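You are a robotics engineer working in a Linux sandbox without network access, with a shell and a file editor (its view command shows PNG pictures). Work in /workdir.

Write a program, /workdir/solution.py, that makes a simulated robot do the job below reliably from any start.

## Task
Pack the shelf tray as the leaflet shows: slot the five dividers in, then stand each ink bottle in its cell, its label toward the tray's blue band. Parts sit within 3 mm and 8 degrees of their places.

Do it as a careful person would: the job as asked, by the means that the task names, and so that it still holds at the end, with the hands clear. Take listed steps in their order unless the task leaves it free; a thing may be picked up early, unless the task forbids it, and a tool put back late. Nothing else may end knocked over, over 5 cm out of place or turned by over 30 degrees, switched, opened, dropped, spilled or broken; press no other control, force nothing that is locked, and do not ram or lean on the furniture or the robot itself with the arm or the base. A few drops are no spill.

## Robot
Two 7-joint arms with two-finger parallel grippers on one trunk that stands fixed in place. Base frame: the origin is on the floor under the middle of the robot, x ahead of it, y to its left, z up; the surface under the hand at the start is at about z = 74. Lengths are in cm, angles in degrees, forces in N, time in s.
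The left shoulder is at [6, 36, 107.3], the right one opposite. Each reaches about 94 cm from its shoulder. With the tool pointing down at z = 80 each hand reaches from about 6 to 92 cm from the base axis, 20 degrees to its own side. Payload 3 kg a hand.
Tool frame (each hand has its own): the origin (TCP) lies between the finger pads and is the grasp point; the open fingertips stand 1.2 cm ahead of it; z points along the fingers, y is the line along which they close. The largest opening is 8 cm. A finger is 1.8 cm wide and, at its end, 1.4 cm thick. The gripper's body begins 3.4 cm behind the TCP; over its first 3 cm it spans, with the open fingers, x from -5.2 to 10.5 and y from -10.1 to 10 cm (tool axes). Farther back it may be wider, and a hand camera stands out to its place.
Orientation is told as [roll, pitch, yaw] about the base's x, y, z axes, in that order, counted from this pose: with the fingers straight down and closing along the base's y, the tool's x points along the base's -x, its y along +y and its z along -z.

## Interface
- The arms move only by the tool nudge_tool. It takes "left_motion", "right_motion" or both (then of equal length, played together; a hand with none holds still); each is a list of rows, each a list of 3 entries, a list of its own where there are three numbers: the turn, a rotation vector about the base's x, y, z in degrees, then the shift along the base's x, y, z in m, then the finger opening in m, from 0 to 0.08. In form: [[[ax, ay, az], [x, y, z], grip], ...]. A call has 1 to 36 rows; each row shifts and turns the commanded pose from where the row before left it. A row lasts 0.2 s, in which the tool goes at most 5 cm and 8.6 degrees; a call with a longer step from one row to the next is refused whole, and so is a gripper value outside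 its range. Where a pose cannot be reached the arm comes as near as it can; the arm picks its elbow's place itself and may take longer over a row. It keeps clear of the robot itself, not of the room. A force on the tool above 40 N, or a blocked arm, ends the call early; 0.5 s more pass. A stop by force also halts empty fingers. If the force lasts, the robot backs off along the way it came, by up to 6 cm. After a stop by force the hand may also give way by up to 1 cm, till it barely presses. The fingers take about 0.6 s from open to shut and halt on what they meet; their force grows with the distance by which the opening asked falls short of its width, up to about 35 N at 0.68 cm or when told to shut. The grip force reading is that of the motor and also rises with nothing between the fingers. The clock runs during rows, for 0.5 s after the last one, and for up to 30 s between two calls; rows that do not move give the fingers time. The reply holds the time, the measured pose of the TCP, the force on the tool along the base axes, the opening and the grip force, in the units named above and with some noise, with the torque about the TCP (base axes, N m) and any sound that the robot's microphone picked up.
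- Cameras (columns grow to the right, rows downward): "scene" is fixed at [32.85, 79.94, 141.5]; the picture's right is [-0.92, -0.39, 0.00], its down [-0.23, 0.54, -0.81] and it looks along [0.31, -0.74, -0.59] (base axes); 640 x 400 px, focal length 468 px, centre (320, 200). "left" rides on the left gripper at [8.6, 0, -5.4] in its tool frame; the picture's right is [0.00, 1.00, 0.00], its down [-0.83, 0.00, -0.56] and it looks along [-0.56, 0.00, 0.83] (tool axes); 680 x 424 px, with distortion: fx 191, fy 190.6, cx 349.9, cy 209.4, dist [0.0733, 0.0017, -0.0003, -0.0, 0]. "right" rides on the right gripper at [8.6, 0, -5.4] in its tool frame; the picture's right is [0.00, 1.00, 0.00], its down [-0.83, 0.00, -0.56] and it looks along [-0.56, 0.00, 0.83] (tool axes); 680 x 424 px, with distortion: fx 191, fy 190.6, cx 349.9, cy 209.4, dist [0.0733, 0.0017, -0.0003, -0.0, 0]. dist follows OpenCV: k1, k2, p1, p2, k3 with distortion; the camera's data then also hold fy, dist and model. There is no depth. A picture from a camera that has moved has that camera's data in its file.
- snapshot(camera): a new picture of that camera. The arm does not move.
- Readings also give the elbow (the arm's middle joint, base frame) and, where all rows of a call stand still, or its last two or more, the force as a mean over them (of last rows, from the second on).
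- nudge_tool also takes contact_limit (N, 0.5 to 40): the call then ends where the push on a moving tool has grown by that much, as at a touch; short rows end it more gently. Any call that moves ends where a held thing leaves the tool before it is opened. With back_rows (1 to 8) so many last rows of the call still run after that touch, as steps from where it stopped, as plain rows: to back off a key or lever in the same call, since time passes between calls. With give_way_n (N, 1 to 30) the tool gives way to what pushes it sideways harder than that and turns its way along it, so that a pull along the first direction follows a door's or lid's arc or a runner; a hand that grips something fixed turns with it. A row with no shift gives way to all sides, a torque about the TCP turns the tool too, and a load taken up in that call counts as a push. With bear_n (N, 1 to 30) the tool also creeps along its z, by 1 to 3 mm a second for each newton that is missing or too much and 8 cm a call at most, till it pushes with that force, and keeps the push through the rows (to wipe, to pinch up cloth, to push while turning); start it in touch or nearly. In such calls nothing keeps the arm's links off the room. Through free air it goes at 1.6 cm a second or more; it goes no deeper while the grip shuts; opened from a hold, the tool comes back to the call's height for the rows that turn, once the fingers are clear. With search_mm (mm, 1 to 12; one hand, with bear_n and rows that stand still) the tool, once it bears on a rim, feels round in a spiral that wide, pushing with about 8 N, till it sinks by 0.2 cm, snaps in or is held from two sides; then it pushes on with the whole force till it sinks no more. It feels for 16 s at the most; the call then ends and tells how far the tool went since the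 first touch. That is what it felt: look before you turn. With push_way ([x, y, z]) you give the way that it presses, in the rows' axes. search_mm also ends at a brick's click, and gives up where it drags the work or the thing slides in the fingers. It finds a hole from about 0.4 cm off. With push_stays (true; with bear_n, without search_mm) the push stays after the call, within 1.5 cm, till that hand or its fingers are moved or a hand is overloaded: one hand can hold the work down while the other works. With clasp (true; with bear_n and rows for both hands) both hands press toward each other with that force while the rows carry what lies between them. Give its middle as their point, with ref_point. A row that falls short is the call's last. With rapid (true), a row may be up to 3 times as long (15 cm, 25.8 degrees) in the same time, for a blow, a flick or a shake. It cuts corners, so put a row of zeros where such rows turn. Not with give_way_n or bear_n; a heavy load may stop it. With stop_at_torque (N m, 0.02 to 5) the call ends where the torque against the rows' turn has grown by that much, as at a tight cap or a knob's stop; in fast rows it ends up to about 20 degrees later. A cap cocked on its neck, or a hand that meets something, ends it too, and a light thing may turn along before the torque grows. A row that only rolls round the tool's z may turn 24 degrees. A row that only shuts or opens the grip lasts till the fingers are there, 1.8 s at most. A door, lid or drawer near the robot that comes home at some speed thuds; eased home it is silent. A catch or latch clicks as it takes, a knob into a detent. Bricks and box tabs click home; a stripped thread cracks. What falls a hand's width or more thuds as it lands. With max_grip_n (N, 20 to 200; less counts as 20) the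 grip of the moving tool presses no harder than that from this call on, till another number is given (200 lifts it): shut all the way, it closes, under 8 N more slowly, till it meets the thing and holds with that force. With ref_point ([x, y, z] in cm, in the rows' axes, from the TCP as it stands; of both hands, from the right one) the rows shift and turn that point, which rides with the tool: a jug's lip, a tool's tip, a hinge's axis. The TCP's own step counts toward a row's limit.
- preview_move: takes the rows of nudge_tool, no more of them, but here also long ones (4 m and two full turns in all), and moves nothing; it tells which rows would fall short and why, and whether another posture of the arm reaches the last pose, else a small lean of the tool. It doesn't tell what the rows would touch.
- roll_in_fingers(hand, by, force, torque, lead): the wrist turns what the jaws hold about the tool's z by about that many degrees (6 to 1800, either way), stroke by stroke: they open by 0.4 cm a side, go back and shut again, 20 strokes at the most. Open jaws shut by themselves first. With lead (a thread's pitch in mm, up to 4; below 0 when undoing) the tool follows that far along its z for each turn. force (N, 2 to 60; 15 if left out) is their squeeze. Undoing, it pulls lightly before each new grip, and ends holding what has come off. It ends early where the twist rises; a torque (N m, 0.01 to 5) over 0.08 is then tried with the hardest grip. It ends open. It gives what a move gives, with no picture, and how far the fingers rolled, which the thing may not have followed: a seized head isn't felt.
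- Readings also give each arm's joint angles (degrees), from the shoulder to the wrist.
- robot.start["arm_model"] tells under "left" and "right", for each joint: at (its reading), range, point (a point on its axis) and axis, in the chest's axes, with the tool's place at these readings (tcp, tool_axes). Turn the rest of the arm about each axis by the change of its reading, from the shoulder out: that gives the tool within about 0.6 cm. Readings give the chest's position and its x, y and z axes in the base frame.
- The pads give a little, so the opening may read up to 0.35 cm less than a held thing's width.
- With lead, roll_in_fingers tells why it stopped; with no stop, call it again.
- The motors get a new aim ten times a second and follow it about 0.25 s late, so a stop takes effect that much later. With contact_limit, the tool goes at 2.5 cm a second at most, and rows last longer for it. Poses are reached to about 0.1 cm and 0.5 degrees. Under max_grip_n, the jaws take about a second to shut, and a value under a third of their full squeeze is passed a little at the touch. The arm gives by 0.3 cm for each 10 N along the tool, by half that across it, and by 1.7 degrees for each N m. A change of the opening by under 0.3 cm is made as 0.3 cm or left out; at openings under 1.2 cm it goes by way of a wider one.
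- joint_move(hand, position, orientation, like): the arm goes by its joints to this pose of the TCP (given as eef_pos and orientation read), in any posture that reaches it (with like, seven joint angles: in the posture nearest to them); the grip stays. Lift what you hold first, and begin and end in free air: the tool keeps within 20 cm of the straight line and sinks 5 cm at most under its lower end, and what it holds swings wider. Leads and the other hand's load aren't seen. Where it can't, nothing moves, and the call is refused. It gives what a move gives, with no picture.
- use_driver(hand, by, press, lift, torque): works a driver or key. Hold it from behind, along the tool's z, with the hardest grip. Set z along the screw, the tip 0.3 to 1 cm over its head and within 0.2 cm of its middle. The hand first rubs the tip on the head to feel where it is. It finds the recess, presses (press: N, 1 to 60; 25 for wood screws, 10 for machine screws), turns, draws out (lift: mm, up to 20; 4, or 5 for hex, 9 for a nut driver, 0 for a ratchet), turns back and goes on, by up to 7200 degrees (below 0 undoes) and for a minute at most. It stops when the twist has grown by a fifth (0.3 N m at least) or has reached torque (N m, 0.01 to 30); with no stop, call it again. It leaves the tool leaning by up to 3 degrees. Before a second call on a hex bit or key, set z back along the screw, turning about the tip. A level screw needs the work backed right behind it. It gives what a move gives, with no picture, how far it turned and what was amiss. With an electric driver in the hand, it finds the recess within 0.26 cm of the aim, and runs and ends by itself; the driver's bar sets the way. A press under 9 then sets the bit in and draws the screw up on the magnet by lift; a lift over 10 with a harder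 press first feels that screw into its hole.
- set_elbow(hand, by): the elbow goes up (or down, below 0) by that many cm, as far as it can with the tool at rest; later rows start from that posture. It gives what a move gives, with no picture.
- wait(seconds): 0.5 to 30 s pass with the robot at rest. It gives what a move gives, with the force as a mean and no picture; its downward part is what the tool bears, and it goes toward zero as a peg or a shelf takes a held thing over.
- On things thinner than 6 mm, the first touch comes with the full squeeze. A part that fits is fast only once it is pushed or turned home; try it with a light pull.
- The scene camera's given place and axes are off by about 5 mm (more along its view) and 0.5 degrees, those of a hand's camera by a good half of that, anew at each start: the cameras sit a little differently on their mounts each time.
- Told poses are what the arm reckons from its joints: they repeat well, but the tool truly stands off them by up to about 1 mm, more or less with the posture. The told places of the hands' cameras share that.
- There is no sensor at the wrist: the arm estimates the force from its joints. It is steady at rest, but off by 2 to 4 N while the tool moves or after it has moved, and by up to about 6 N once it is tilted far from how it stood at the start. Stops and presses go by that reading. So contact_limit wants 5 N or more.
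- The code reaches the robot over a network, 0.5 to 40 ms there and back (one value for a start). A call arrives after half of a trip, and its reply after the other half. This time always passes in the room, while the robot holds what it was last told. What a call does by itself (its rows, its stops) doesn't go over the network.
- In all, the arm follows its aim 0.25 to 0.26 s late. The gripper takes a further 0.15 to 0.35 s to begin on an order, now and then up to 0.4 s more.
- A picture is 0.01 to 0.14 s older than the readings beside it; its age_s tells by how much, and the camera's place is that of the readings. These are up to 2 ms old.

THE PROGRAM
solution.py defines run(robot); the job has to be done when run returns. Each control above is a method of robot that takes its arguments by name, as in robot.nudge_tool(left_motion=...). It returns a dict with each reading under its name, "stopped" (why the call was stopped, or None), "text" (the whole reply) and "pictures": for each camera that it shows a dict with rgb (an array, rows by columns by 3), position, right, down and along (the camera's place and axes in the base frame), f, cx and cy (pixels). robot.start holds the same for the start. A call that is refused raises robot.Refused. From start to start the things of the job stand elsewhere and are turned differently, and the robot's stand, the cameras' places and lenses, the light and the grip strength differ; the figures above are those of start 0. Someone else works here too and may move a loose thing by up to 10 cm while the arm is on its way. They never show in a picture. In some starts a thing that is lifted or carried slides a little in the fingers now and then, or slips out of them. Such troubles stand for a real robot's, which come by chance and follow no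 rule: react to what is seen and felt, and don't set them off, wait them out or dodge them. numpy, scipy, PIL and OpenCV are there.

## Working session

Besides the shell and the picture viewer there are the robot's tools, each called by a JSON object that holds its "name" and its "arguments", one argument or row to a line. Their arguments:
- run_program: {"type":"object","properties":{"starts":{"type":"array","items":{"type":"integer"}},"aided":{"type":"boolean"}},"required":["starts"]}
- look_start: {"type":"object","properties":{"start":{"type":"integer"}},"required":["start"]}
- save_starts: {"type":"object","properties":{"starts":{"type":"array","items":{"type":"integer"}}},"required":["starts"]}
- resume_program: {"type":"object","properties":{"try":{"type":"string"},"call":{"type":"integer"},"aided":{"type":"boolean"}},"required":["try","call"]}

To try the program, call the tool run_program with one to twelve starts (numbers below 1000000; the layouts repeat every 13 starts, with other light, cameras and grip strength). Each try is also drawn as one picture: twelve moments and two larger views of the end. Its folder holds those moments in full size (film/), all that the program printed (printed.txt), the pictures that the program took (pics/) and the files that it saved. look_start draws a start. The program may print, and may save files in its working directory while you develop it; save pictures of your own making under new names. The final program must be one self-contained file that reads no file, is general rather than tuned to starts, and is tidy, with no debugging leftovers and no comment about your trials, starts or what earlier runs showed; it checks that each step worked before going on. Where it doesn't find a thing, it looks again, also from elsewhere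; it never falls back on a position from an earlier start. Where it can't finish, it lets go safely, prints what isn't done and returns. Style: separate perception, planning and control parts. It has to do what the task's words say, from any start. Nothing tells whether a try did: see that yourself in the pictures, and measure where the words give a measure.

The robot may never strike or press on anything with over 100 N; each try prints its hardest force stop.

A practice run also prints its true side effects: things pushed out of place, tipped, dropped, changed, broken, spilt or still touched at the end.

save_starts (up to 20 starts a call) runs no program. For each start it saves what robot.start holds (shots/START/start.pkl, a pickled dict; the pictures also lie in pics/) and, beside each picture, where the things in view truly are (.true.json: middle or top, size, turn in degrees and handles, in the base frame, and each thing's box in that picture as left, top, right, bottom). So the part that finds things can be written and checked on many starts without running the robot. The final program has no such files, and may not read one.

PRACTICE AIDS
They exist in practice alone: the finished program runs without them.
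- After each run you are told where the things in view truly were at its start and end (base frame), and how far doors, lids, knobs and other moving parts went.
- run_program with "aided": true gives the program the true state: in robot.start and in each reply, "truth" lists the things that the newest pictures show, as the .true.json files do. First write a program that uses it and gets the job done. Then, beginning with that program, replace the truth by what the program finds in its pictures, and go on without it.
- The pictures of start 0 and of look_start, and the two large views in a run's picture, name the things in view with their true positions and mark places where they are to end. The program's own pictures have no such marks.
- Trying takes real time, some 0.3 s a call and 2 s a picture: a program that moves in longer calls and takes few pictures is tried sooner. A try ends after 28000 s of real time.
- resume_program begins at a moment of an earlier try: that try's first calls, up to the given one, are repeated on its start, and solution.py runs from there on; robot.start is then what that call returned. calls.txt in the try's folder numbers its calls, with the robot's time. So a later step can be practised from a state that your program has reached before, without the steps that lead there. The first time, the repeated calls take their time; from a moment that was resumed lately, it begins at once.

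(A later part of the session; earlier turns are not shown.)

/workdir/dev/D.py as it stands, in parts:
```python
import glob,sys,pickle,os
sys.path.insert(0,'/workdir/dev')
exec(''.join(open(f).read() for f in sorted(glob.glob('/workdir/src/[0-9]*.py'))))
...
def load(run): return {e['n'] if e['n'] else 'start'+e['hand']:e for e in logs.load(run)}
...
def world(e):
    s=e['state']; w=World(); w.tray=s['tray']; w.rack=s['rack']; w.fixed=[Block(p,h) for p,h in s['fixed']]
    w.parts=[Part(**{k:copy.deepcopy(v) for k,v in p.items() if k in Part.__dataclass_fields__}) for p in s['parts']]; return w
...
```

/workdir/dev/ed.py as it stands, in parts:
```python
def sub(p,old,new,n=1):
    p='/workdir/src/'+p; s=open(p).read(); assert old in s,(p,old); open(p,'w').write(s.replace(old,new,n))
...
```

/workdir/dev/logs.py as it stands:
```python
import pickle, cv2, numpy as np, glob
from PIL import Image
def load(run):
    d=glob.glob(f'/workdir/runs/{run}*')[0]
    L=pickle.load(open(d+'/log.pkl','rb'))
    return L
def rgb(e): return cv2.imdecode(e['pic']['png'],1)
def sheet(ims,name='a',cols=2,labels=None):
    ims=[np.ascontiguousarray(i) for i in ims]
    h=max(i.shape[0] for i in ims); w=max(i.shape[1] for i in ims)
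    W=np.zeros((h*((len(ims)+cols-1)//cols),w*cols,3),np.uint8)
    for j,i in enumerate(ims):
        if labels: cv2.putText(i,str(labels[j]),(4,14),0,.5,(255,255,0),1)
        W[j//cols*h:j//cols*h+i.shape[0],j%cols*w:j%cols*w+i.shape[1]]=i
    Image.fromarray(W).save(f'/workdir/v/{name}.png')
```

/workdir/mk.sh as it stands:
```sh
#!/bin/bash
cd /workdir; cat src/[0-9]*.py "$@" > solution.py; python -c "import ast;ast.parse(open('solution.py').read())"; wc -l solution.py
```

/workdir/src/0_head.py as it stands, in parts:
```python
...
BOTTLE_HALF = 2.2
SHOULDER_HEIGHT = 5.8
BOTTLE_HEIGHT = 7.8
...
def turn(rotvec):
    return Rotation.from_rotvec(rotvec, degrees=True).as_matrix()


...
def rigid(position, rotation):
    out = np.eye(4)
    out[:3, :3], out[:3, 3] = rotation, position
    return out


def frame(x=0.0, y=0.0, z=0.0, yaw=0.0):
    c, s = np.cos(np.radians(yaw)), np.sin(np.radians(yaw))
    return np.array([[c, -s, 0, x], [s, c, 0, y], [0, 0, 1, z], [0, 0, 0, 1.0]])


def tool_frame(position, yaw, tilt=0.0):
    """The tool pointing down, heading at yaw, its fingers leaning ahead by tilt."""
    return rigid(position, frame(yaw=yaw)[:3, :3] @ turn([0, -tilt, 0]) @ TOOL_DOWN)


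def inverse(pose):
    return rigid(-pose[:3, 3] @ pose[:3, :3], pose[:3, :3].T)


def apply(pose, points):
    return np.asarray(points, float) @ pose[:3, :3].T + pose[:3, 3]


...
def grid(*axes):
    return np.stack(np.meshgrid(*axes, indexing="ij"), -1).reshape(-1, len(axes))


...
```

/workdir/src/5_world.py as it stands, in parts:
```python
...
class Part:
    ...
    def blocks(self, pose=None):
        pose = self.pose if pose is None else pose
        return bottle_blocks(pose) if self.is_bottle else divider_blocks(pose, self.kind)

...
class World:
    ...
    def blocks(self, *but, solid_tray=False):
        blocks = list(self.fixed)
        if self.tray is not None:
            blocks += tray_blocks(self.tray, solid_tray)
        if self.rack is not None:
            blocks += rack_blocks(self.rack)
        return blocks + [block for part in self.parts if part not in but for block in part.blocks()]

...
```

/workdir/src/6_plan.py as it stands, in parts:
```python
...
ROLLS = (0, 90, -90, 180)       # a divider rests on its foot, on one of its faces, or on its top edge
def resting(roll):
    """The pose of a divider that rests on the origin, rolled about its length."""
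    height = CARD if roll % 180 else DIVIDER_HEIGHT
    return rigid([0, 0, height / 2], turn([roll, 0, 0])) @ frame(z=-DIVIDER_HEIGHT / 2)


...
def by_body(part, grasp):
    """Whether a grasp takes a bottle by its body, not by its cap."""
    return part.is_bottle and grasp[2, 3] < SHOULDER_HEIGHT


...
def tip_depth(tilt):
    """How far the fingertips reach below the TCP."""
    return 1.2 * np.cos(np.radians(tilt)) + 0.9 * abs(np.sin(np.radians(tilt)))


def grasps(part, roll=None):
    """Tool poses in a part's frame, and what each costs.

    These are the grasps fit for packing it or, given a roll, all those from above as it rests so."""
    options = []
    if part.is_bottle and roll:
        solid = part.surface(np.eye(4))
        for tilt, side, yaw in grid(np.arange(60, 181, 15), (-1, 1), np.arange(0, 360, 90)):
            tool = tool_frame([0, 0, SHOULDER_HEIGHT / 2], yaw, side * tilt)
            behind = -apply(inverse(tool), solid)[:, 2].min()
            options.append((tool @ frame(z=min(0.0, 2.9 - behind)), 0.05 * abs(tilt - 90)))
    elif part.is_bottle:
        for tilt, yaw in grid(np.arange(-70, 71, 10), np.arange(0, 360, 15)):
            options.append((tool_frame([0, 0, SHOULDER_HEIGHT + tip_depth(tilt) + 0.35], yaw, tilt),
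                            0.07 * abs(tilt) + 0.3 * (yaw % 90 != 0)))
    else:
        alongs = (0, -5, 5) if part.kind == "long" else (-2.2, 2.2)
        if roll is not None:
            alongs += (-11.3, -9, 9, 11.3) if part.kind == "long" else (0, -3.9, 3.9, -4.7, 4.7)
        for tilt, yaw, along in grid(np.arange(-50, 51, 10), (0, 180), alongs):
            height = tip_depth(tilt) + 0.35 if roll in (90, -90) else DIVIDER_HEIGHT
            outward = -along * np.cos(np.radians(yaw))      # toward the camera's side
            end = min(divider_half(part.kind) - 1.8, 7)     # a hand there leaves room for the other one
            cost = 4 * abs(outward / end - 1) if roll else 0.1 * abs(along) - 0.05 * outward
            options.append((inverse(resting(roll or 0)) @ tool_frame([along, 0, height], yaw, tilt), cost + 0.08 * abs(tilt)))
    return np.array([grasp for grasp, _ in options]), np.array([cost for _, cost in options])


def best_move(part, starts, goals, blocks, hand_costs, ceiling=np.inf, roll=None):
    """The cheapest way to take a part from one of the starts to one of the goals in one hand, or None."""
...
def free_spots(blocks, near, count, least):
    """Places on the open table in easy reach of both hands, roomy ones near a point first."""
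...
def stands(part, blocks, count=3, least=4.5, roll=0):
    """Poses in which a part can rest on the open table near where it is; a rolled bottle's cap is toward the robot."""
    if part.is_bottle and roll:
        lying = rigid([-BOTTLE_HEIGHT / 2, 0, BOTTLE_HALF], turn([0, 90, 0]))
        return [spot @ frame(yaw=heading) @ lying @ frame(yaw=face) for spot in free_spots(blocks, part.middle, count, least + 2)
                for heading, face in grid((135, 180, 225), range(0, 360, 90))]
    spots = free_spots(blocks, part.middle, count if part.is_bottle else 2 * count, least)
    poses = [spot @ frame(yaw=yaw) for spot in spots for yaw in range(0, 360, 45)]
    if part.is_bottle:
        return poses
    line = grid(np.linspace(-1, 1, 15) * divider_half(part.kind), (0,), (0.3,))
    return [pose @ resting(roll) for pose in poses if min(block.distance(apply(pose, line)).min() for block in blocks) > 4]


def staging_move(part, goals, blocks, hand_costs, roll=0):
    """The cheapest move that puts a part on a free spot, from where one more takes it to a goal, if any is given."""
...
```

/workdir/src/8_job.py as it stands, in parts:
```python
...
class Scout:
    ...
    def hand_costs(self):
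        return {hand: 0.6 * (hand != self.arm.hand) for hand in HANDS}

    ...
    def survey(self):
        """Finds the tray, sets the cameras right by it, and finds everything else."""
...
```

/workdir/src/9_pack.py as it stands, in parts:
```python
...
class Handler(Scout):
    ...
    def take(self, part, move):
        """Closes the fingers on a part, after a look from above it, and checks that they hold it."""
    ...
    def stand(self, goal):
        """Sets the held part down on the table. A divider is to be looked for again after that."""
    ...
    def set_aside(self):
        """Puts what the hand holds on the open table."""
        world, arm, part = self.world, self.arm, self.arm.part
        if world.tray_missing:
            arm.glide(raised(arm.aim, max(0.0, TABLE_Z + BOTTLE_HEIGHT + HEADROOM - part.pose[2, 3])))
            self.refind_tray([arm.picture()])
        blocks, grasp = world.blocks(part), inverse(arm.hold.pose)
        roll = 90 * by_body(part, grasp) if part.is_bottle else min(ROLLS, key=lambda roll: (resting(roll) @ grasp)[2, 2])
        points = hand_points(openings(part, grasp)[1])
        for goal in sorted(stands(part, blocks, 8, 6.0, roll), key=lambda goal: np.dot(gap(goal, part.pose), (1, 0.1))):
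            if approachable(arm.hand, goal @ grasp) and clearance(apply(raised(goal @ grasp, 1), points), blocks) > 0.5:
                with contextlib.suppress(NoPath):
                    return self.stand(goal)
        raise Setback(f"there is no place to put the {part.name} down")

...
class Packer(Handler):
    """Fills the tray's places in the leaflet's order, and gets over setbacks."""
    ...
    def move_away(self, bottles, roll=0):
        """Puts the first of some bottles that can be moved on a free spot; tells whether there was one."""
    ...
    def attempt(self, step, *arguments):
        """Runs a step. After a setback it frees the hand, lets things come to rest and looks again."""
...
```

```bash
cd /workdir; cat src/0_head.py src/5_world.py
```

```text
"""Packs the shelf tray: five dividers into their slots, then ten ink bottles into their cells.

Lengths are in cm and angles in degrees; frames are 4 x 4 matrices in the robot's base frame.
The file has four parts: perception, planning, control, and the job that ties them together.
"""
import contextlib
import copy
import functools
from dataclasses import dataclass, field

import cv2
import numpy as np
from scipy import ndimage
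from scipy.spatial.transform import Rotation, Slerp

# ======================================================================================
# The parts and the robot
# ======================================================================================

TABLE_Z = 74.0

# Tray frame: origin under the middle of the tray, x along it, the blue band on the -y wall.
TRAY_HALF = np.array([12.65, 5.15])
TRAY_HEIGHT, TRAY_FLOOR = 4.0, 0.4
CARD = 0.3
SLOTS_X = (-7.5, -2.5, 2.5, 7.5)
COLUMNS_X = (-10.0, -5.0, 0.0, 5.0, 10.0)
ROWS_Y = (2.5, -2.5)                # the leaflet fills the back row first
COLOURS = ("red", "orange", "green", "blue", "purple")

# Divider frame: origin in the middle of the foot, x along the card.
DIVIDER_HEIGHT = 3.6
LONG_HALF, SHORT_HALF = 13.2, 5.7
EAR_LENGTH, EAR_HEIGHT = 0.9, 1.8
SLOT_MOUTH = 0.9

# Bottle frame: origin in the middle of the foot, the label on the -y face.
BOTTLE_HALF = 2.2
SHOULDER_HEIGHT = 5.8
BOTTLE_HEIGHT = 7.8
CAP_RADIUS = 1.4

HANDS = ("left", "right")
SIDE = {"left": 1.0, "right": -1.0}
SHOULDER = {"left": np.array([6.0, 36.0, 107.3]), "right": np.array([6.0, -36.0, 107.3])}
WRIST_BEHIND, WRIST_ASIDE = 20.7, 8.8       # from the TCP to the wrist's joint, along and across the tool
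LEAST_REACH, FULL_REACH = 28.0, 70.8        # from the shoulder to the wrist's joint
TWIST_MIDDLE, FULL_TWIST = {"left": -45.0, "right": 45.0}, 150.0
CROSS_REACH = 28.0                          # how far a hand may go to the other one's side
TOOL_DOWN = np.diag([-1.0, 1.0, -1.0])


# ======================================================================================
# Geometry
# ======================================================================================

def wrap(angle, period=360.0):
    return (angle + period / 2) % period - period / 2


def turn(rotvec):
    return Rotation.from_rotvec(rotvec, degrees=True).as_matrix()


def turn_of(matrix):
    return Rotation.from_matrix(matrix[:3, :3]).as_rotvec(degrees=True)


def rigid(position, rotation):
    out = np.eye(4)
    out[:3, :3], out[:3, 3] = rotation, position
    return out


def frame(x=0.0, y=0.0, z=0.0, yaw=0.0):
    c, s = np.cos(np.radians(yaw)), np.sin(np.radians(yaw))
    return np.array([[c, -s, 0, x], [s, c, 0, y], [0, 0, 1, z], [0, 0, 0, 1.0]])


def tool_frame(position, yaw, tilt=0.0):
    """The tool pointing down, heading at yaw, its fingers leaning ahead by tilt."""
    return rigid(position, frame(yaw=yaw)[:3, :3] @ turn([0, -tilt, 0]) @ TOOL_DOWN)


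def inverse(pose):
    return rigid(-pose[:3, 3] @ pose[:3, :3], pose[:3, :3].T)


def apply(pose, points):
    return np.asarray(points, float) @ pose[:3, :3].T + pose[:3, 3]


def raised(pose, height):
    return frame(z=height) @ pose


def yaw_of(pose):
    """Heading taken from the y axis, which a lean of the tool leaves level."""
    return np.degrees(np.arctan2(-pose[0, 1], pose[1, 1]))


def turned_like(pose, other, period=180):
    """A pose turned by whole periods so that it heads most nearly like another."""
    return pose @ frame(yaw=period * np.round((yaw_of(other) - yaw_of(pose)) / period))


def gap(a, b):
    """Distance and angle between two frames."""
    return np.linalg.norm(a[:3, 3] - b[:3, 3]), np.linalg.norm(turn_of(inverse(a) @ b))


def grid(*axes):
    return np.stack(np.meshgrid(*axes, indexing="ij"), -1).reshape(-1, len(axes))


def span(low, high, step):
    return np.linspace(low, high, max(2, int(np.ceil((high - low) / step)) + 1))


def between(a, b, share):
    return rigid(a[:3, 3] + share * (b - a)[:3, 3], turn(share * turn_of(b @ inverse(a))) @ a[:3, :3])


# What goes where in the tray, in the leaflet's order.
DIVIDER_PLACES = [("long", frame(z=TRAY_FLOOR))] + [("short", frame(x, 0, TRAY_FLOOR, 90)) for x in SLOTS_X]
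BOTTLE_PLACES = [(colour, frame(x, y, TRAY_FLOOR)) for y in ROWS_Y for colour, x in zip(COLOURS, COLUMNS_X)]



# ======================================================================================
# Perception: what the pictures add up to
# ======================================================================================

@dataclass(eq=False)
class Part:
    """A divider (of kind "long" or "short") or a bottle (its kind is its colour)."""
    kind: str
    pose: np.ndarray
    place: np.ndarray = None        # its pose in the tray's frame, once it is packed
    held: bool = False
    missing: bool = False           # it is not where it was last seen
    seen_from: float = 99.0         # how near the camera was that gave its pose
    faces: np.ndarray = field(default_factory=lambda: np.zeros(4))      # evidence of a bottle's label
    eyes: list = field(default_factory=list)        # from where its label has been looked for
    tried: list = field(default_factory=list)       # the tool poses in which a hand has gone for it
    failures: int = 0               # how often picking it up or finding it has failed

    @property
    def name(self):
        return f"{self.kind} {'bottle' if self.is_bottle else 'divider'}"

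    @property
    def is_bottle(self):
        return self.kind in COLOURS

    @property
    def middle(self):
        return apply(self.pose, [0, 0, (BOTTLE_HEIGHT if self.is_bottle else DIVIDER_HEIGHT) / 2])

    @property
    def is_loose(self):
        return self.place is None and not self.held

    @property
    def is_upright(self):
        return self.pose[2, 2] > 0.995

    @property
    def is_labelled(self):
        """Whether it is known which face of a bottle bears the label."""
        return self.faces[0] - self.faces[1:].max() > 0.3

    def blocks(self, pose=None):
        pose = self.pose if pose is None else pose
        return bottle_blocks(pose) if self.is_bottle else divider_blocks(pose, self.kind)

    def surface(self, pose):
        return np.vstack([block.surface(1.0) for block in self.blocks(pose)])

    def put(self, pose):
        """Notes that it is somewhere new, turned in some unknown way."""
        self.pose, self.place, self.missing, self.seen_from = pose, None, False, 99.0
        self.faces, self.eyes = np.zeros(4), []


def tray_blocks(pose, solid=False):
    (x, y), z = TRAY_HALF, TRAY_HEIGHT / 2
    if solid:
        return [Block(pose @ frame(z=z), (x, y, z))]
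    return [Block(pose @ frame(z=TRAY_FLOOR / 2), (x, y, TRAY_FLOOR / 2))] + [
        block for side in (-1, 1) for block in (Block(pose @ frame(0, side * (y - CARD / 2), z), (x, CARD / 2, z)),
                                                Block(pose @ frame(side * (x - CARD / 2), 0, z), (CARD / 2, y, z)))]


def rack_blocks(pose):
    board = Block(pose @ frame(*RACK_MIDDLE, RACK_THICKNESS / 2), (*RACK_HALF, RACK_THICKNESS / 2))
    rail = (RAIL_HEIGHT - RACK_THICKNESS) / 2
    return [board] + [Block(pose @ slot @ frame(0, side * 0.7, rail), (4.1 if k else 9.6, 0.5, rail))
                      for k, slot in enumerate(RACK_SLOTS) for side in (-1, 1)]


class Relief:
    """For each spot of the table, how high a point has to be to pass over everything with a margin."""
    STEP = 0.5
    X, Y = np.arange(10, 120, STEP), np.arange(-85, 85, STEP)

    def __init__(self, blocks, floor, aside, above):
        top = np.full((len(self.X), len(self.Y)), TABLE_Z + floor - above, np.float32)
        for block in blocks:
            thick = Block(block.pose, np.maximum(block.half, self.STEP / 2))
            extent = np.abs(block.pose[:2, :3]) @ thick.half
            rows, columns = (np.abs(axis - middle) <= half for axis, middle, half in zip((self.X, self.Y), block.pose[:2, 3], extent))
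            spots = grid(self.X[rows], self.Y[columns], [TABLE_Z])
            height = TABLE_Z + 100 * (1 - thick.entry(spots + [0, 0, 100], spots))
            top[np.ix_(rows, columns)] = np.maximum(top[np.ix_(rows, columns)], height.reshape(rows.sum(), columns.sum()))
        size = 2 * round(aside / self.STEP) + 1
        self.top = cv2.dilate(top, cv2.getStructuringElement(cv2.MORPH_ELLIPSE, (size, size))) + above

    def at(self, x, y):
        return self.top[tuple(np.clip(np.rint((value - axis[0]) / self.STEP).astype(int), 0, len(axis) - 1)
                              for value, axis in ((x, self.X), (y, self.Y)))]


class World:
    """The things on the table, kept up to date from every picture."""

    def __init__(self):
        self.tray = None
        self.tray_missing = False
        self.rack = None
        self.fixed = []
        self.parts = []

    def of_kind(self, kind):
        return [part for part in self.parts if part.kind == kind]

    def at_hand(self, kind):
        """The parts of a kind that wait to be packed, each in a known place and upright."""
        return [part for part in self.of_kind(kind) if part.is_loose and not part.missing and part.is_upright]

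    def packed_at(self, place):
        return next((part for part in self.parts if part.place is not None
                     and np.linalg.norm(part.place[:2, 3] - place[:2, 3]) < 0.5), None)

    def blocks(self, *but, solid_tray=False):
        blocks = list(self.fixed)
        if self.tray is not None:
            blocks += tray_blocks(self.tray, solid_tray)
        if self.rack is not None:
            blocks += rack_blocks(self.rack)
        return blocks + [block for part in self.parts if part not in but for block in part.blocks()]

    def screens(self, *but):
        """What may hide things from a camera."""
        blocks = [] if self.tray is None else tray_blocks(self.tray)
        return blocks + [block for part in self.parts if part not in but and not part.missing for block in part.blocks()]

    def on_open_table(self, pose):
        """Whether a bottle in this pose stands on the table, beside the tray and the rack."""
        bases = tray_blocks(self.tray, True) + ([] if self.rack is None else rack_blocks(self.rack)[:1])
        return pose[2, 2] > 0.995 and pose[2, 3] < TABLE_Z + 0.3 and all(base.distance(pose[:3, 3]) > 1.5 for base in bases)

    def is_ready(self, part):
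        """Whether a loose part stands on the open table or in the rack, and so is known well enough to be packed."""
        if part.is_bottle:
            return self.on_open_table(part.pose)
        return part.is_upright and np.isclose(part.pose[2, 3] - TABLE_Z, (0, RACK_THICKNESS), atol=0.01).any()

    def racked(self):
        """The dividers that were last seen in the rack, by the numbers of their slots."""
        return {k: part for k, slot in enumerate(RACK_SLOTS) for part in self.parts
                if part.is_loose and not part.is_bottle and gap(part.pose, self.rack @ slot)[0] < 0.8}

    def move_tray(self, pose):
        self.tray, self.tray_missing = pose, False
        for part in self.parts:
            if part.place is not None:
                part.pose = pose @ part.place

    def move_rack(self, pose):
        for part in self.racked().values():
            part.pose = pose @ inverse(self.rack) @ part.pose
        self.rack = pose

    def tray_strips(self):
        return np.vstack([rim_strips()] + [moved_strips(part.place, top_strips(part.kind == "long"))
                                           for part in self.parts if part.place is not None and not part.is_bottle])

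    def track_tray(self, view):
        """Refits the tray; tells whether the picture shows it well."""
        fit = fit_strips([view], self.tray, self.tray_strips(), self.screens(), (0.7, 0.3), (0.3, 0.3, 1.0))
        shown = fit.count >= 4 and fit.share >= 0.5
        near = tray_blocks(self.tray, True)[0].distance(view.eye) < 22
        if shown and (near or gap(fit.pose, self.tray)[0] > 0.5):
            self.move_tray(fit.pose)
        elif near and fit.count >= 6 and fit.share < 0.3:
            self.tray_missing = True
        return shown

    def track_rack(self, views):
        """Follows the rack, with the dividers in it, if some pictures show it."""
        middle = rack_guesses(table_map(views, RACK_THICKNESS, brownness))[0]
        guesses = [self.rack, turned_like(middle, self.rack) @ inverse(frame(*RACK_MIDDLE))]
        fit = max((fit_board(views, guess, self.screens()) for guess in guesses), key=lambda fit: fit.share * fit.count)
        if fit.share > 0.55 and fit.count >= 50:
            self.move_rack(fit.pose)

    def track_bottles(self, view):
        """Refits the standing bottles that the picture shows, and notes those that have gone or come."""
        shown, strangers = [], []
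        for colour, x, y in cap_tops(view):
            guess = frame(x, y, TABLE_Z)
            near = [part for part in self.of_kind(colour) if np.linalg.norm(part.pose[:2, 3] - (x, y)) < 3.2]
            screens = self.screens(*near)
            if any(not part.is_loose for part in near) or bottle_filling(view, colour, guess, screens)[1] < 0.5:
                continue
            fit = fit_standing([view], colour, guess, screens)
            if fit.share < 0.5 or bottle_filling(view, colour, fit.pose, screens)[1] < 0.7 or not self.on_open_table(fit.pose):
                continue
            if near:
                self._refit(near[0], fit.pose, view)
                shown.append(near[0])
            else:
                strangers.append((colour, fit.pose))
        for part in self.parts:
            if part.is_bottle and part.is_loose and part not in shown:
                sight, filling = bottle_filling(view, part.kind, part.pose, self.screens(part))
                part.missing |= sight > 0.5 and filling < 0.35 and np.linalg.norm(part.pose[:3, 3] - view.eye) < 50
        for colour, pose in strangers:
            part = self._claim(colour, pose, shown)
            if part:
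                self._refit(part, pose, view)
                shown.append(part)
        for part in shown:
            self.weigh_label(part, view)
        return shown

    def _claim(self, colour, pose, shown):
        """The bottle that has turned up at a new place."""
        if len(self.of_kind(colour)) < len(ROWS_Y):
            self.parts.append(Part(colour, pose))
            return self.parts[-1]
        free = [part for part in self.of_kind(colour) if part.is_loose and part not in shown]
        part = min(free, key=lambda part: gap(part.pose, pose)[0] - 30 * part.missing, default=None)
        if part:
            part.put(pose)
        return part

    @staticmethod
    def _refit(part, pose, view):
        pose = turned_like(pose, part.pose, 90)
        shift, angle = gap(part.pose, pose)
        distance = np.linalg.norm(pose[:3, 3] - view.eye)
        if shift > 1.0 or angle > 20 or part.missing:
            part.put(pose)
        if distance < 1.2 * part.seen_from or distance < 25:
            part.pose, part.seen_from = pose, distance
        part.missing = False

    def clues(self, part, views):
        """What pictures tell of a missing part."""
        family = [other for other in self.parts if not other.missing
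                  and (other.kind == part.kind if part.is_bottle else not other.is_bottle)]
        alike = [block for other in family for block in other.blocks()]
        rims = [Block(wall.pose @ frame(z=TRAY_HEIGHT / 2 - 0.1), (*wall.half[:2], 0.1)) for wall in tray_blocks(self.tray)[1:]]
        rack, band = rack_blocks(self.rack), Block(self.tray @ frame(0, -TRAY_HALF[1], 1.15), (TRAY_HALF[0], 0.05, 0.7))
        lookalikes = self.fixed + alike + rack + [band] * (part.kind == "blue")
        return [Clues(view, part.kind, self.screens(part) + rack, lookalikes, alike + rims) for view in views]

    def heights(self, part, aside=0):
        """A function of x and y: how high the things reach on which a missing part may lie."""
        return Relief(self.screens(part) + rack_blocks(self.rack), 0, aside, 0).at

    def leads(self, part, clues, count):
        """The likeliest places of a missing part."""
        return list(stray_places(clues, self.heights(part, aside=2), count))

    def find_bottle(self, part, clues):
        """Fits a missing bottle in any pose to pictures from several sides; tells whether it was found."""
        views, screens = [clue.view for clue in clues], self.screens(part)
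        for middle in self.leads(part, clues, 2):
            fits = [fit_bottle(views, part.kind, pose, (0.4, 0.4, 0.4, 8, 8, 8), screens, False, (0.6, 0.4, 0.2))
                    for pose, _ in stray_bottles(clues, middle, screens + rack_blocks(self.rack))[:4]]
            fit = max(fits, key=lambda fit: fit.share)
            if fit.share > 0.45 and fit.count >= 25:
                part.put(settled(fit.pose))
                return True
        return False

    def fit_divider(self, part, pose, views):
        """Slides an upright divider sideways, from a pose, until its flutes fit some pictures."""
        strips = top_strips(part.kind == "long")
        if pose[2, 3] > TABLE_Z + RACK_THICKNESS / 2:
            strips = moved_strips(inverse(pose) @ self.rack @ frame(*FLUTES_ASIDE) @ inverse(self.rack) @ pose, strips)
        return fit_strips(views, pose, strips, self.screens(part), (0.6, 0.25), (0.01, 0.3, 1.0))

    def find_divider(self, part, clues, spot):
        """Fits a missing divider in any pose to pictures from several sides of a spot; tells whether it was found.

        After failures a poorer fit will do, as a card that lies on the rack hardly stands out from it."""
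        taken = [k for k, other in self.racked().items() if not other.missing]
        slots = [self.rack @ slot for k, slot in enumerate(RACK_SLOTS) if k not in taken and (k == 0) == (part.kind == "long")]
        for slot in slots:
            fit = self.fit_divider(part, slot, [clue.view for clue in clues])
            if fit.share > 0.7 and fit.count >= 4:
                part.put(fit.pose)
                return True
        places = [place for kind, place in DIVIDER_PLACES if kind == part.kind and not self.packed_at(place)]
        hints = [part.pose, *slots, *(self.tray @ place for place in places)]
        search, heights = DividerSearch(clues, part.kind), self.heights(part)
        pose, merit = max((search.anywhere(middle, hints, heights) for middle in [*self.leads(part, clues, 2), spot]),
                          key=lambda found: found[1])
        if merit < 2.05 - 0.3 * min(part.failures, 2) or not in_work_area(apply(pose, search.CENTRE)):
            return False
        part.put(pose)
        on_table = frame(*apply(pose, search.CENTRE)[:2], TABLE_Z, yaw_of(pose))
        for seat in [*slots, on_table]:
            seated = search.seated(pose, seat)
            if seated is not None:
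                part.pose = search.upright(seated, freedom=float(seat is on_table))
        for place in places:
            seated = search.seated(pose, self.tray @ place)
            if seated is not None and gap(seated, self.tray @ place)[0] < 0.5:
                part.place, part.pose = place, self.tray @ place
        return True

    def refit(self, part, view):
        """Fits a part that should be near its known pose to a close picture; tells whether it is there."""
        screens, pose = self.screens(part), part.pose
        if part.is_bottle:
            spread = (0.5, 0.5, 10) if part.is_upright else (0.3, 0.3, 0.3, 3, 3, 3)
            fit = fit_bottle([view], part.kind, pose, spread, screens, part.is_labelled, (0.6, 0.3, 0.2))
            pose, there = fit.pose, fit.share > 0.4 and bottle_filling(view, part.kind, fit.pose, screens)[1] > 0.55
        elif self.is_ready(part):
            fit = self.fit_divider(part, pose, [view])
            pose, there = fit.pose, fit.share >= 0.5
            if there and part in self.racked().values():
                self.move_rack(frame(*(pose - part.pose)[:2, 3]) @ self.rack)
        else:
            face = apply(pose, grid(np.linspace(-0.7, 0.7, 12) * divider_half(part.kind), (0,), (0.9, 1.8, 2.7)))
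            there = (brownness(view.colours(face)) < 0.3)[view.sees(face, screens)].sum() < len(face) / 2
        if there:
            part.pose, part.missing = pose, False
        return there

    def sits(self, part, view):
        """A picture's vote on whether a packed part is in its place: 2 for, -1 against, 0 if it doesn't tell."""
        screens = self.screens(part)
        if part.is_bottle:
            if view.eye[2] - part.pose[2, 3] - BOTTLE_HEIGHT < 0.4 * np.linalg.norm(view.eye - part.pose[:3, 3]):
                return 0
            fit = fit_outline([view], part.kind, lambda *_: disc_outline(), lambda x: part.pose @ frame(*x), (0.3, 0.3),
                              screens, (0.4, 0.2))
            return 0 if fit.count < 9 else 2 if fit.share > 0.45 and gap(fit.pose, part.pose)[0] < 0.4 else -1
        strips = top_strips(part.kind == "long")
        fit = fit_strips([view], part.pose, strips, screens, (0.4,), (0.01, 0.3, 2.0))
        stray = np.linalg.norm(apply(fit.pose, strips[:, 0]) - apply(part.pose, strips[:, 0]), axis=1).max()
        return 0 if fit.count < 2 else 2 if fit.share > 0.5 and stray < 0.25 else -1

    def weigh_label(self, part, view):
        """Adds what a picture tells of a bottle's label, and turns the bottle's frame to the likeliest face."""
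        part.faces = np.clip(part.faces + label_evidence(view, part.kind, part.pose, self.screens(part)), -1, 1)
        if not part.held:
            face = part.faces.argmax()
            part.pose, part.faces = part.pose @ frame(yaw=90 * face), np.roll(part.faces, -face)
```

```bash
cd /workdir; cat src/3_bottle.py; grep -n "def settled" -A16 src/4_zstray.py; cat src/7_control.py
```

```text
# ======================================================================================
# Perception: the bottles, by their coloured outlines, cap tops and labels
# ======================================================================================

BODY_ROUNDING = 0.5
DISC_RADIUS = 0.98
EDGE_INSET = 0.7        # pixels by which a glossy thing's colour ends short of its outline
LABEL_LOW, LABEL_HIGH = 2.16, 4.41
MIRRORING = ("green", "purple")     # glass that mirrors brown card changes its hue, but still steps toward it


def bottle_blocks(pose):
    cap = (BOTTLE_HEIGHT - SHOULDER_HEIGHT) / 2
    return [Block(pose @ frame(z=SHOULDER_HEIGHT / 2), (BOTTLE_HALF, BOTTLE_HALF, SHOULDER_HEIGHT / 2), BODY_ROUNDING),
            Block(pose @ frame(z=SHOULDER_HEIGHT + cap), (CAP_RADIUS, CAP_RADIUS, cap), CAP_RADIUS)]


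def disc_outline():
    outs = np.array([frame(yaw=yaw)[:3, 0] for yaw in range(0, 360, 36)])
    return np.array([DISC_RADIUS * outs + [0, 0, BOTTLE_HEIGHT], np.cross([0, 0, 1], outs), outs])


def bottle_outline(eye, labelled):
    """Where the colour ends for an eye in the bottle's frame: points, their tangents and outward ways."""
    half = np.array([BOTTLE_HALF, BOTTLE_HALF, SHOULDER_HEIGHT / 2]) - BODY_ROUNDING
    axes, rows = np.eye(3), []
    for k in range(3):
        for a, b in grid((-1, 1), (-1, 1))[..., None] * axes[[k - 1, k - 2]]:
            middle = (a + b) * half + [0, 0, SHOULDER_HEIGHT / 2]
            out = np.cross(axes[k], middle - eye)
            out *= np.sign(out @ (a + b)) / np.linalg.norm(out)
            if min(out @ a, out @ b) > -0.05:
                rows += [(middle + t * half * axes[k] + BODY_ROUNDING * out, axes[k], out)
                         for t in (-0.9, -0.45, 0, 0.45, 0.9)]
    if eye[2] - BOTTLE_HEIGHT > 0.3 * np.linalg.norm(eye[:2]):
        rows += list(disc_outline().transpose(1, 0, 2))
    if labelled and -eye[1] - BOTTLE_HALF > 0.3 * np.linalg.norm(eye[::2] - [0, LABEL_HIGH]):
        for x in (-1.3, 0, 1.3):
            rows += [((x, -BOTTLE_HALF, LABEL_LOW), axes[0], axes[2]), ((x, -BOTTLE_HALF, LABEL_HIGH), axes[0], -axes[2])]
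    return np.array(rows).reshape(-1, 3, 3).transpose(1, 0, 2)


def edge_marks(view, colour, pose, outline, search, blocks=()):
    """Finds where a colour ends, up to search cm from each point of an outline. Also counts those in sight."""
    points, tangents, outs = outline
    placed = apply(pose, points)
    seen = view.sees(placed, blocks)
    if not seen.any():
        return Marks(view, np.zeros((0, 3)), np.zeros((0, 2)), np.zeros((0, 2)), np.zeros(0)), 0
    points, placed = points[seen], placed[seen]
    pixels = view.project(placed)
    way = view.project(placed + 0.05 * tangents[seen] @ pose[:3, :3].T) - pixels
    normals = way[:, ::-1] * [1, -1] / (np.linalg.norm(way, axis=1, keepdims=True) + 1e-9)
    normals *= np.sign(((view.project(placed + 0.05 * outs[seen] @ pose[:3, :3].T) - pixels) * normals).sum(1))[:, None]
    reach = max(2.0, search * view.focal[0] / np.linalg.norm(placed - view.eye, axis=1).mean())
    steps = np.arange(-np.ceil(reach) - 3, np.ceil(reach) + 3.1, 0.5)
    line = pixels[:, None] + steps[None, :, None] * normals[:, None]
    rgb = sum(view.sample(line + k * (normals[:, ::-1] * [1, -1])[:, None]) for k in (-1, 0, 1)) / 3
    like = likeness(ndimage.uniform_filter1d(rgb, 3, axis=1), colour, faint=0.06)
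    tint = rgb - rgb.mean(-1, keepdims=True)
    across = tint[:, :-10] - tint[:, 10:]
    across /= np.linalg.norm(across, axis=-1, keepdims=True) + 1e-6
    fall = ((tint[:, 3:-7] - tint[:, 7:-3]) * across).sum(-1)
    inner = np.maximum(like[:, :-10], like[:, 2:-8])
    if colour in MIRRORING:
        inner = np.maximum(inner, ramp(np.abs(wrap(hue_of(across + 1)[0] - HUES[colour][0])), 45, 30))
    gate = inner * (1 - 0.9 * like[:, 10:])
    crest = (fall[:, 1:-1] >= np.maximum(fall[:, :-2], fall[:, 2:])) * (fall * gate)[:, 1:-1]
    best = (crest * np.exp(-0.5 * (steps[6:-6] / reach) ** 2)).argmax(1) + 1
    rows = np.arange(len(points))
    low, peak, high = (fall[rows, best + k] for k in (-1, 0, 1))
    offset = steps[best + 5] + 0.5 * np.clip((high - low) / (2 * (2 * peak - low - high) + 1e-9), -1, 1)
    found = (crest[rows, best - 1] > 0.015) & (gate[rows, best] > 0.3)
    marks = Marks(view, points[found], (pixels + (offset[:, None] + EDGE_INSET) * normals)[found], normals[found],
                  0.25 + 0.02 / peak[found])
    return marks, len(points)


def own_cap(pose):
    return Block(pose @ frame(z=6.7), (1.3, 1.3, 1.0))


def fit_outline(views, colour, outline, place, spread, blocks=(), searches=(0.8, 0.4, 0.2)):
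    """Fits the pose place(x) to the views; outline(view, pose) gives the points at which the colour ends."""
    x = np.zeros(len(spread))
    for search in searches:
        pose = place(x)
        hits = [edge_marks(view, colour, pose, outline(view, pose), search, [own_cap(pose), *blocks]) for view in views]

        def misses(x):
            pose = place(x)
            return np.concatenate([marks.misses(pose) for marks, _ in hits])

        x = solve(misses, x, spread)
    count = sum(count for _, count in hits)
    return Fit(place(x), (np.abs(misses(x)) < 3).sum() / max(12, count), count)


def fit_bottle(views, colour, pose, spread, blocks=(), labelled=False, searches=(0.8, 0.4, 0.2)):
    """Fits a bottle near a pose: on its level if spread has three entries, freely if it has six."""
    def outline(view, pose):
        return bottle_outline(apply(inverse(pose), view.eye), labelled)

    middle = frame(z=BOTTLE_HEIGHT / 2)
    return fit_outline(views, colour, outline, lambda x: shifted(pose @ middle, x) @ inverse(middle), spread, blocks, searches)


def bottle_filling(view, colour, pose, blocks=()):
    """How much of a bottle's coloured surface is in sight, and how well the picture fits there."""
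    band = grid((-1.2, 0, 1.2), (-BOTTLE_HALF,), (1.3, 4.9))
    points = np.vstack([apply(frame(yaw=yaw), band) for yaw in (0, 90, 180, 270)]
                       + [grid((-1.55, 1.55), (-1.55, 1.55), (SHOULDER_HEIGHT,)), grid((-0.4, 0.4), (-0.4, 0.4), (BOTTLE_HEIGHT,))])
    normals = np.repeat([[0, -1, 0], [1, 0, 0], [0, 1, 0], [-1, 0, 0], [0, 0, 1]], [6, 6, 6, 6, 8], axis=0)
    rays = apply(inverse(pose), view.eye) - points
    placed = apply(pose, points)
    seen = ((rays * normals).sum(1) > 0.25 * np.linalg.norm(rays, axis=1)) & view.sees(
        placed, [own_cap(pose), *blocks])
    return seen.sum() / 14, likeness(view.colours(placed), colour)[seen].sum() / max(1, seen.sum())


def label_evidence(view, colour, pose, blocks=()):
    """For each of the four faces, from -y round by +x: above 0 where the label shows, below 0 where it doesn't."""
    evidence = np.zeros(4)
    for k in range(4):
        face = pose @ frame(yaw=90 * k)
        label = apply(face, grid(np.linspace(-1.2, 1.2, 5), (-BOTTLE_HALF,), (2.6, 3.0, 3.4, 3.8, 4.1)))
        ray = view.eye - label[12]
        slant, distance = -face[:3, 1] @ ray / np.linalg.norm(ray), np.linalg.norm(ray)
        seen = view.sees(label, blocks)
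        if slant < 0.2 or seen.sum() < 6:
            continue
        rgb = view.colours(label)[seen]
        coloured = likeness(rgb, colour).mean()
        pale = ((hue_of(rgb)[1] < 0.25) & (rgb.max(-1) > 0.25)).mean()
        weight = seen.mean() * ramp(slant, 0.15, 0.45) * min(1.0, (25 / distance) ** 2)
        evidence[k] = weight * (ramp(coloured, 0.35, 0.15) * ramp(pale, 0.3, 0.6) - ramp(coloured, 0.5, 0.8))
    return evidence


def cap_tops(view, step=0.2):
    """Guesses at standing bottles: coloured discs in dark rings, at the height of a cap. Rows of colour, x, y."""
    xs, ys = (np.arange(c - 32, c + 32, step) for c in view.eye[:2])
    plane = grid(xs, ys, [TABLE_Z + BOTTLE_HEIGHT]).reshape(len(xs), len(ys), 3)
    pixels = view.project(plane)
    rgb = view.sample(pixels)
    rise = view.eye[2] - plane[0, 0, 2]
    usable = view.inside(pixels, 6) & (np.linalg.norm(plane - view.eye, axis=-1) < 2.6 * rise)
    radius = np.linalg.norm(grid(*[np.arange(-8, 9) * step] * 2), axis=1).reshape(17, 17)

    def mean(image, low, high):
        kernel = ((radius >= low) & (radius < high)).astype(np.float32)
        return cv2.filter2D(image.astype(np.float32), -1, kernel / kernel.sum())

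    value = rgb.max(-1)
    dark = ramp(mean(value, 1.15, 1.4) / (mean(value, 0, 0.85) + 0.01), 0.95, 0.45)
    guesses = []
    for colour in COLOURS:
        score = mean(likeness(rgb, colour), 0, 0.85) * dark * usable
        peaks = np.argwhere((score > 0.35) & (score == ndimage.maximum_filter(score, 15)))
        guesses += [(score[i, j], colour, xs[i], ys[j]) for i, j in peaks]
    return [guess[1:] for guess in sorted(guesses, reverse=True)[:24]]


def fit_standing(views, colour, pose, blocks=()):
    """The best fit of an upright bottle near a pose; its yaw is only known to a quarter turn."""
    fits = [fit_bottle(views, colour, pose @ frame(yaw=yaw), (1, 1, 30), blocks) for yaw in (0, 30, 60)]
    return max(fits, key=lambda fit: fit.share)


class BottleHold(Hold):
    """Follows a bottle in the fingers by its outline as the camera saw it at the grasp."""

    def __init__(self, view, colour, pose, labelled):
        self.colour = colour
        self.first = self.pose = inverse(view.tool) @ pose
        points, tangents, outs = outline = bottle_outline(apply(inverse(pose), view.eye), labelled)
        marks, _ = edge_marks(view, colour, pose, outline, 0.2, [own_cap(pose)])
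        found = (points[:, None] == marks.points).all(2).any(1)
        ahead = Marks(view, marks.points + 0.1 * outs[found], marks.pixels, marks.normals, marks.sigma)
        off = 0.1 * marks.misses(pose) / (marks.misses(pose) - ahead.misses(pose))
        self.outline = np.array([marks.points + off[:, None] * outs[found], tangents[found], outs[found]])[:, np.abs(off) < 0.2]

    def measure(self, views):
        """Updates the bottle's pose in the tool's frame; tells whether the pictures showed it."""
        def place(x):
            return rigid([x[0], 0, x[1]], turn([0, x[2], 0])) @ self.first @ frame(yaw=x[3])

        views = [view.from_tool() for view in views]
        fits = [fit_outline(views, self.colour, lambda *_: self.outline, place, spread, (), searches)
                for spread, searches in (((0.03, 0.03, 0.3, 0.4), (0.1,)), ((0.1, 0.1, 1.5, 1.5), (0.3, 0.2, 0.1)),
                                         ((0.4, 0.4, 6.0, 6.0), (1.0, 0.6, 0.3, 0.15)))]
        best = max(zip(fits, (0.12, 0.08, 0.0)), key=lambda pair: pair[0].share + pair[1])[0]
        if best.share > 0.4:
            self.pose = best.pose
        return best.share > 0.4
155:def settled(pose):
156-    """A bottle's pose, made quite upright if it nearly is, and then put on the level that it is nearest to."""
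157-    if pose[2, 2] < 0.995:
158-        return pose
159-    levels = TABLE_Z + np.array([0, TRAY_FLOOR, RACK_THICKNESS, TRAY_HEIGHT])
160-    level = levels[np.abs(levels - pose[2, 3]).argmin()]
161-    return frame(*apply(pose, [0, 0, 4])[:2], level if abs(level - pose[2, 3]) < 0.3 else pose[2, 3], yaw_of(pose))
162-
163-
164-def divider_edges(kind, step):
165-    """Pieces of a divider's outline: middles, vectors along them, and outward ways."""
166-    ear, body, middle = divider_half(kind), divider_half(kind) - EAR_LENGTH, DIVIDER_HEIGHT - EAR_HEIGHT
167-    side = np.array([(body, 0), (body, middle), (ear, middle), (ear, DIVIDER_HEIGHT)])
168-    corners = np.vstack([side, side[::-1] * [-1, 1], side[:1]])
169-    lines = list(zip(corners, corners[1:]))
170-    slots, low, high = (SLOTS_X, middle, DIVIDER_HEIGHT - 0.4) if kind == "long" else ((0,), 0.4, middle)
171-    for x in slots:


# ======================================================================================
# Control
# ======================================================================================

class Setback(Exception):
    """A step did not work; the job looks again and plans anew."""


class Slipped(Setback):
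    """What the hand held has left it."""


class Stopped(Setback):
    """The arm met a force that it didn't expect."""


class FellShort(Setback):
    """The arm could not follow a path from the posture that it was in."""


class NoPath(Setback):
    """No path was found, and nothing has moved."""


class Arm:
    """One arm with its gripper and camera. It keeps the commanded pose, on which each row builds."""

    def __init__(self, robot, hand):
        self.robot, self.hand, self.mount = robot, hand, Mount()
        self.part = self.hold = None
        self._read(robot.start)
        self.aim, self.grip = self.pose, self.opening

    def _read(self, reply):
        rotation = Rotation.from_euler("xyz", reply[f"{self.hand}_orientation"], degrees=True).as_matrix()
        self.pose = rigid(reply[f"{self.hand}_eef_pos"], rotation @ TOOL_DOWN)
        self.opening, self.joints = reply[f"{self.hand}_opening"], reply[f"{self.hand}_joint angles"]
        if self.part:
            self.part.pose = self.pose @ self.hold.pose

    def _rows(self, poses):
        rows = []
        for pose in poses:
            rows.append([turn_of(pose @ inverse(self.aim)).tolist(), ((pose - self.aim)[:3, 3] / 100).tolist(),
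                         float(np.clip(self.grip, 0, 8) / 100)])
            self.aim = pose
        return rows

    def follow(self, poses, touch=None):
        """Goes through the poses, one a row. With touch (N) it stops at a contact, and tells whether it did."""
        options = {"contact_limit": touch} if touch else {}
        for first in range(0, len(poses), 36):
            before = self.aim
            try:
                reply = self.robot.nudge_tool(**{f"{self.hand}_motion": self._rows(poses[first:first + 36])}, **options)
            except self.robot.Refused as refusal:
                self.aim = before
                raise Setback(f"a move was refused: {refusal}") from refusal
            self._read(reply)
            shift, angle = gap(self.aim, self.pose)
            stopped = reply["stopped"]
            self.aim = self.pose if stopped or shift > 0.25 or angle > 1 else between(self.aim, self.pose, 0.25)
            if self.part and self.grip == 0 and ("left the tool" in (stopped or "") or self.opening < 0.1):
                raise Slipped(f"the {self.part.name} slipped out of the fingers")
            if stopped and touch:
                return True
            if stopped:
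                raise Stopped(f"the {self.hand} arm was {stopped}")
            if shift > 1.0 or angle > 5:
                raise FellShort(f"the {self.hand} arm fell short")
        return False

    def glide(self, *legs, step=3.0, touch=None):
        """Goes along each leg, a pose or a list of poses, and comes to rest at the end of each."""
        poses, last = [], self.aim
        for leg in legs:
            path = [last, *np.reshape(leg, (-1, 4, 4))]
            if any(max(gap(last, pose)) > 0.02 for pose in path):
                poses += paced(path, step) + [path[-1]]
            last = path[-1]
        return self.follow(poses, touch)

    def feel_down(self, depth, press):
        """Sinks slowly, by depth at most; after a touch it goes press further. Tells whether it touched."""
        touched = self.glide(raised(self.aim, -depth), step=0.2, touch=6)
        if touched:
            self.follow([raised(self.aim, -press)])
        return touched

    def set_fingers(self, opening):
        """Opens or shuts the fingers. Their first touch on a thin thing can stop them, so they get a second go."""
        self.grip = opening
        try:
            self.follow([self.aim])
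        except Stopped:
            self.follow([self.aim])

    def raise_elbow(self):
        """Brings the elbow back up if it has wandered to one side, as it does over many moves."""
        if abs(self.joints[2]) > 25:
            try:
                self._read(self.robot.set_elbow(hand=self.hand, by=20))
            except self.robot.Refused as refusal:
                print(f"The {self.hand} elbow stays where it is: {refusal}")

    def swing_to(self, pose):
        """Goes to a pose by the joints, into the natural posture."""
        angles = Rotation.from_matrix(pose[:3, :3] @ TOOL_DOWN).as_euler("xyz", degrees=True)
        try:
            self._read(self.robot.joint_move(hand=self.hand, position=pose[:3, 3].tolist(), orientation=angles.tolist(),
                                             like=[float(angle) for angle in natural_posture(self.hand, pose)]))
        except self.robot.Refused as refusal:
            raise Setback(f"the {self.hand} arm found no way: {refusal}") from refusal
        self.aim = self.pose

    def picture(self):
        return View(self.robot.snapshot(camera=self.hand)["pictures"][self.hand], self.mount, self.opening)
```

```bash
cd /workdir/dev; cat ed.py; cat > /tmp/e.py <<'E'
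import sys; sys.path.insert(0,'/workdir/dev')
from ed import *
sub('6_plan', """        for tilt, side, yaw in grid(np.arange(60, 181, 15), (-1, 1), np.arange(0, 360, 90)):
            tool = tool_frame([0, 0, SHOULDER_HEIGHT / 2], yaw, side * tilt)
            behind = -apply(inverse(tool), solid)[:, 2].min()
            options.append((tool @ frame(z=min(0.0, 2.9 - behind)), 0.05 * abs(tilt - 90)))
""", """        for tilt, side, yaw in grid(np.arange(75, 181, 15), (-1, 1), np.arange(0, 360, 90)):
            tool = tool_frame([0, 0, SHOULDER_HEIGHT / 2], yaw, side * tilt)
            behind = -apply(inverse(tool), solid)[:, 2].min()
            options.append((tool @ frame(z=min(0.0, 2.9 - behind)), 0.05 * abs(tilt - 90)))
        for tilt, yaw in grid((-90, 90), np.arange(0, 360, 15)):
            options.append((tool_frame([0, 0, SHOULDER_HEIGHT + tip_depth(tilt) + 0.35], yaw, tilt), 2.0))
""")
sub('6_plan', """        lying = rigid([-BOTTLE_HEIGHT / 2, 0, BOTTLE_HALF], turn([0, 90, 0]))
        return [spot @ frame(yaw=heading) @ lying @ frame(yaw=face) for spot in free_spots(blocks, part.middle, count, least + 2)
                for heading, face in grid((135, 180, 225), range(0, 360, 90))]
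""", """        lying = [rigid([-BOTTLE_HEIGHT / 2, 0, BOTTLE_CORNER if face % 90 else BOTTLE_HALF], turn([0, 90, 0]))
                 @ frame(yaw=face) for face in range(0, 360, 45)]
        return [spot @ frame(yaw=heading) @ pose for spot in free_spots(blocks, part.middle, count, least + 2)
                for heading in (135, 180, 225) for pose in lying]
""")
sub('0_head', "BOTTLE_HALF = 2.2\n", "BOTTLE_HALF, BOTTLE_CORNER = 2.2, 2.9      # from its axis to a face, and to one of its blunt edges\n")
sub('9_pack', """        roll = 90 * by_body(part, grasp) if part.is_bottle else min(ROLLS, key=lambda roll: (resting(roll) @ grasp)[2, 2])
""", """        roll = 90 * (grasp[2, 2] > -0.3) if part.is_bottle else min(ROLLS, key=lambda roll: (resting(roll) @ grasp)[2, 2])
""")
E
python /tmp/e.py; cat > z9.py <<'E'
from D import *
import time
L=load('020_start7')
for n in (155,351):
    e=L[n]; w=world(e)
    for p in w.parts:
        if p.kind=='green' and p.is_loose and not p.is_upright:
            t=time.time()
            m=staging_move(p,[],w.blocks(p),{'left':0,'right':0},90)
            print(n,m and (m.hand,m.cost,m.start@m.grasp,m.goal),time.time()-t)
            if m:
                p.pose=m.goal
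                m=staging_move(p,[],w.blocks(p),{'left':0,'right':0},0); print(m and m.cost)
E
python z9.py
```

```text
def sub(p,old,new,n=1):
    p='/workdir/src/'+p; s=open(p).read(); assert old in s,(p,old); open(p,'w').write(s.replace(old,new,n))
def cut(p,a,b):
    """removes and returns the text from a up to b"""
    p='/workdir/src/'+p; s=open(p).read(); i=s.index(a); j=s.index(b,i) if b else len(s); open(p,'w').write(s[:i]+s[j:]); return s[i:j]
def swap(p,a,b,new):
    p='/workdir/src/'+p; s=open(p).read(); i=s.index(a); j=s.index(b,i) if b else len(s); open(p,'w').write(s[:i]+new+s[j:])
155 None 0.01659393310546875
351 None 0.014155864715576172Traceback (most recent call last):
  File "/tmp/e.py", line 3, in <module>
    sub('6_plan', """        for tilt, side, yaw in grid(np.arange(60, 181, 15), (-1, 1), np.arange(0, 360, 90)):
    ~~~^^^^^^^^^^^^^^^^^^^^^^^^^^^^^^^^^^^^^^^^^^^^^^^^^^^^^^^^^^^^^^^^^^^^^^^^^^^^^^^^^^^^^^^^^^^^^^^^^^^^^^^^^^
                tool = tool_frame([0, 0, SHOULDER_HEIGHT / 2], yaw, side * tilt)
                ^^^^^^^^^^^^^^^^^^^^^^^^^^^^^^^^^^^^^^^^^^^^^^^^^^^^^^^^^^^^^^^^
    ...<7 lines>...
                options.append((tool_frame([0, 0, SHOULDER_HEIGHT + tip_depth(tilt) + 0.35], yaw, tilt), 2.0))
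                ^^^^^^^^^^^^^^^^^^^^^^^^^^^^^^^^^^^^^^^^^^^^^^^^^^^^^^^^^^^^^^^^^^^^^^^^^^^^^^^^^^^^^^^^^^^^^^
    """)
    ^^^^
  File "/workdir/dev/ed.py", line 2, in sub
    p='/workdir/src/'+p; s=open(p).read(); assert old in s,(p,old); open(p,'w').write(s.replace(old,new,n))
                           ~~~~^^^
FileNotFoundError: [Errno 2] No such file or directory: '/workdir/src/6_plan'
```

```bash
cd /workdir/dev; sed -i "s/sub('\([0-9]_[a-z]*\)'/sub('\1.py'/" /tmp/e.py; python /tmp/e.py; python z9.py
```

```text
155 None 0.02785968780517578
351 ('right', np.float64(4.211936591204973), array([[ 0.77, -0.64, -0.02, 75.68],
       [-0.64, -0.77,  0.02,  0.13],
       [-0.03,  0.  , -1.  , 76.76],
       [ 0.  ,  0.  ,  0.  ,  1.  ]]), array([[  0.5 ,   0.5 ,  -0.71,  62.76],
       [ -0.5 ,  -0.5 ,  -0.71, -17.24],
       [ -0.71,   0.71,   0.  ,  76.9 ],
       [  0.  ,   0.  ,   0.  ,   1.  ]])) 0.6679332256317139
4.98987707522414
```

```bash
cd /workdir; cat > dev/f_lay.py <<'E'


# development only: lays bottles down, moves them as they lie, and stands them up again
def work(self):
    self.survey()
    w = self.world
    parts = sorted([p for p in w.parts if p.is_bottle], key=lambda p: p.pose[0, 3])[:4]
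    for part, face, heading in zip(parts, (0, 45, 90, 45), (90, -60, 30, 120)):
        blocks = w.blocks(part)
        lying = rigid([-BOTTLE_HEIGHT / 2, 0, BOTTLE_CORNER if face % 90 else BOTTLE_HALF], turn([0, 90, 0])) @ frame(yaw=face)
        goals = [spot @ frame(yaw=heading + d) @ lying for spot in free_spots(blocks, part.middle, 4, 7) for d in (0, -30, 30)]
        move = best_move(part, [part.pose], goals, blocks, self.hand_costs())
        print('LAY', part.name, face, heading, move and np.round(move.goal[:3, 3], 1))
        if not move: continue
        def lay():
            self.take(part, move); self.stand(move.goal)
        self.attempt(lay)
        part.missing = True
        self.attempt(self.locate, part)
        print('FOUND', part.missing, np.round(part.middle, 1), np.round(part.pose[2, :3], 2))
        self.attempt(lambda: print('SHIFT', self.move_away([part], 90)))
        print('NOW', part.missing, np.round(part.middle, 1), np.round(part.pose[2, :3], 2))
        if part.missing: self.attempt(self.locate, part)
        self.attempt(lambda: print('STAND', self.move_away([part])))
        print('NOW', part.missing, np.round(part.middle, 1), np.round(part.pose[2, :3], 2))
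Packer.work = work
E
./mk.sh dev/tail.py dev/f_lay.py
```

```text
2763 solution.py
```

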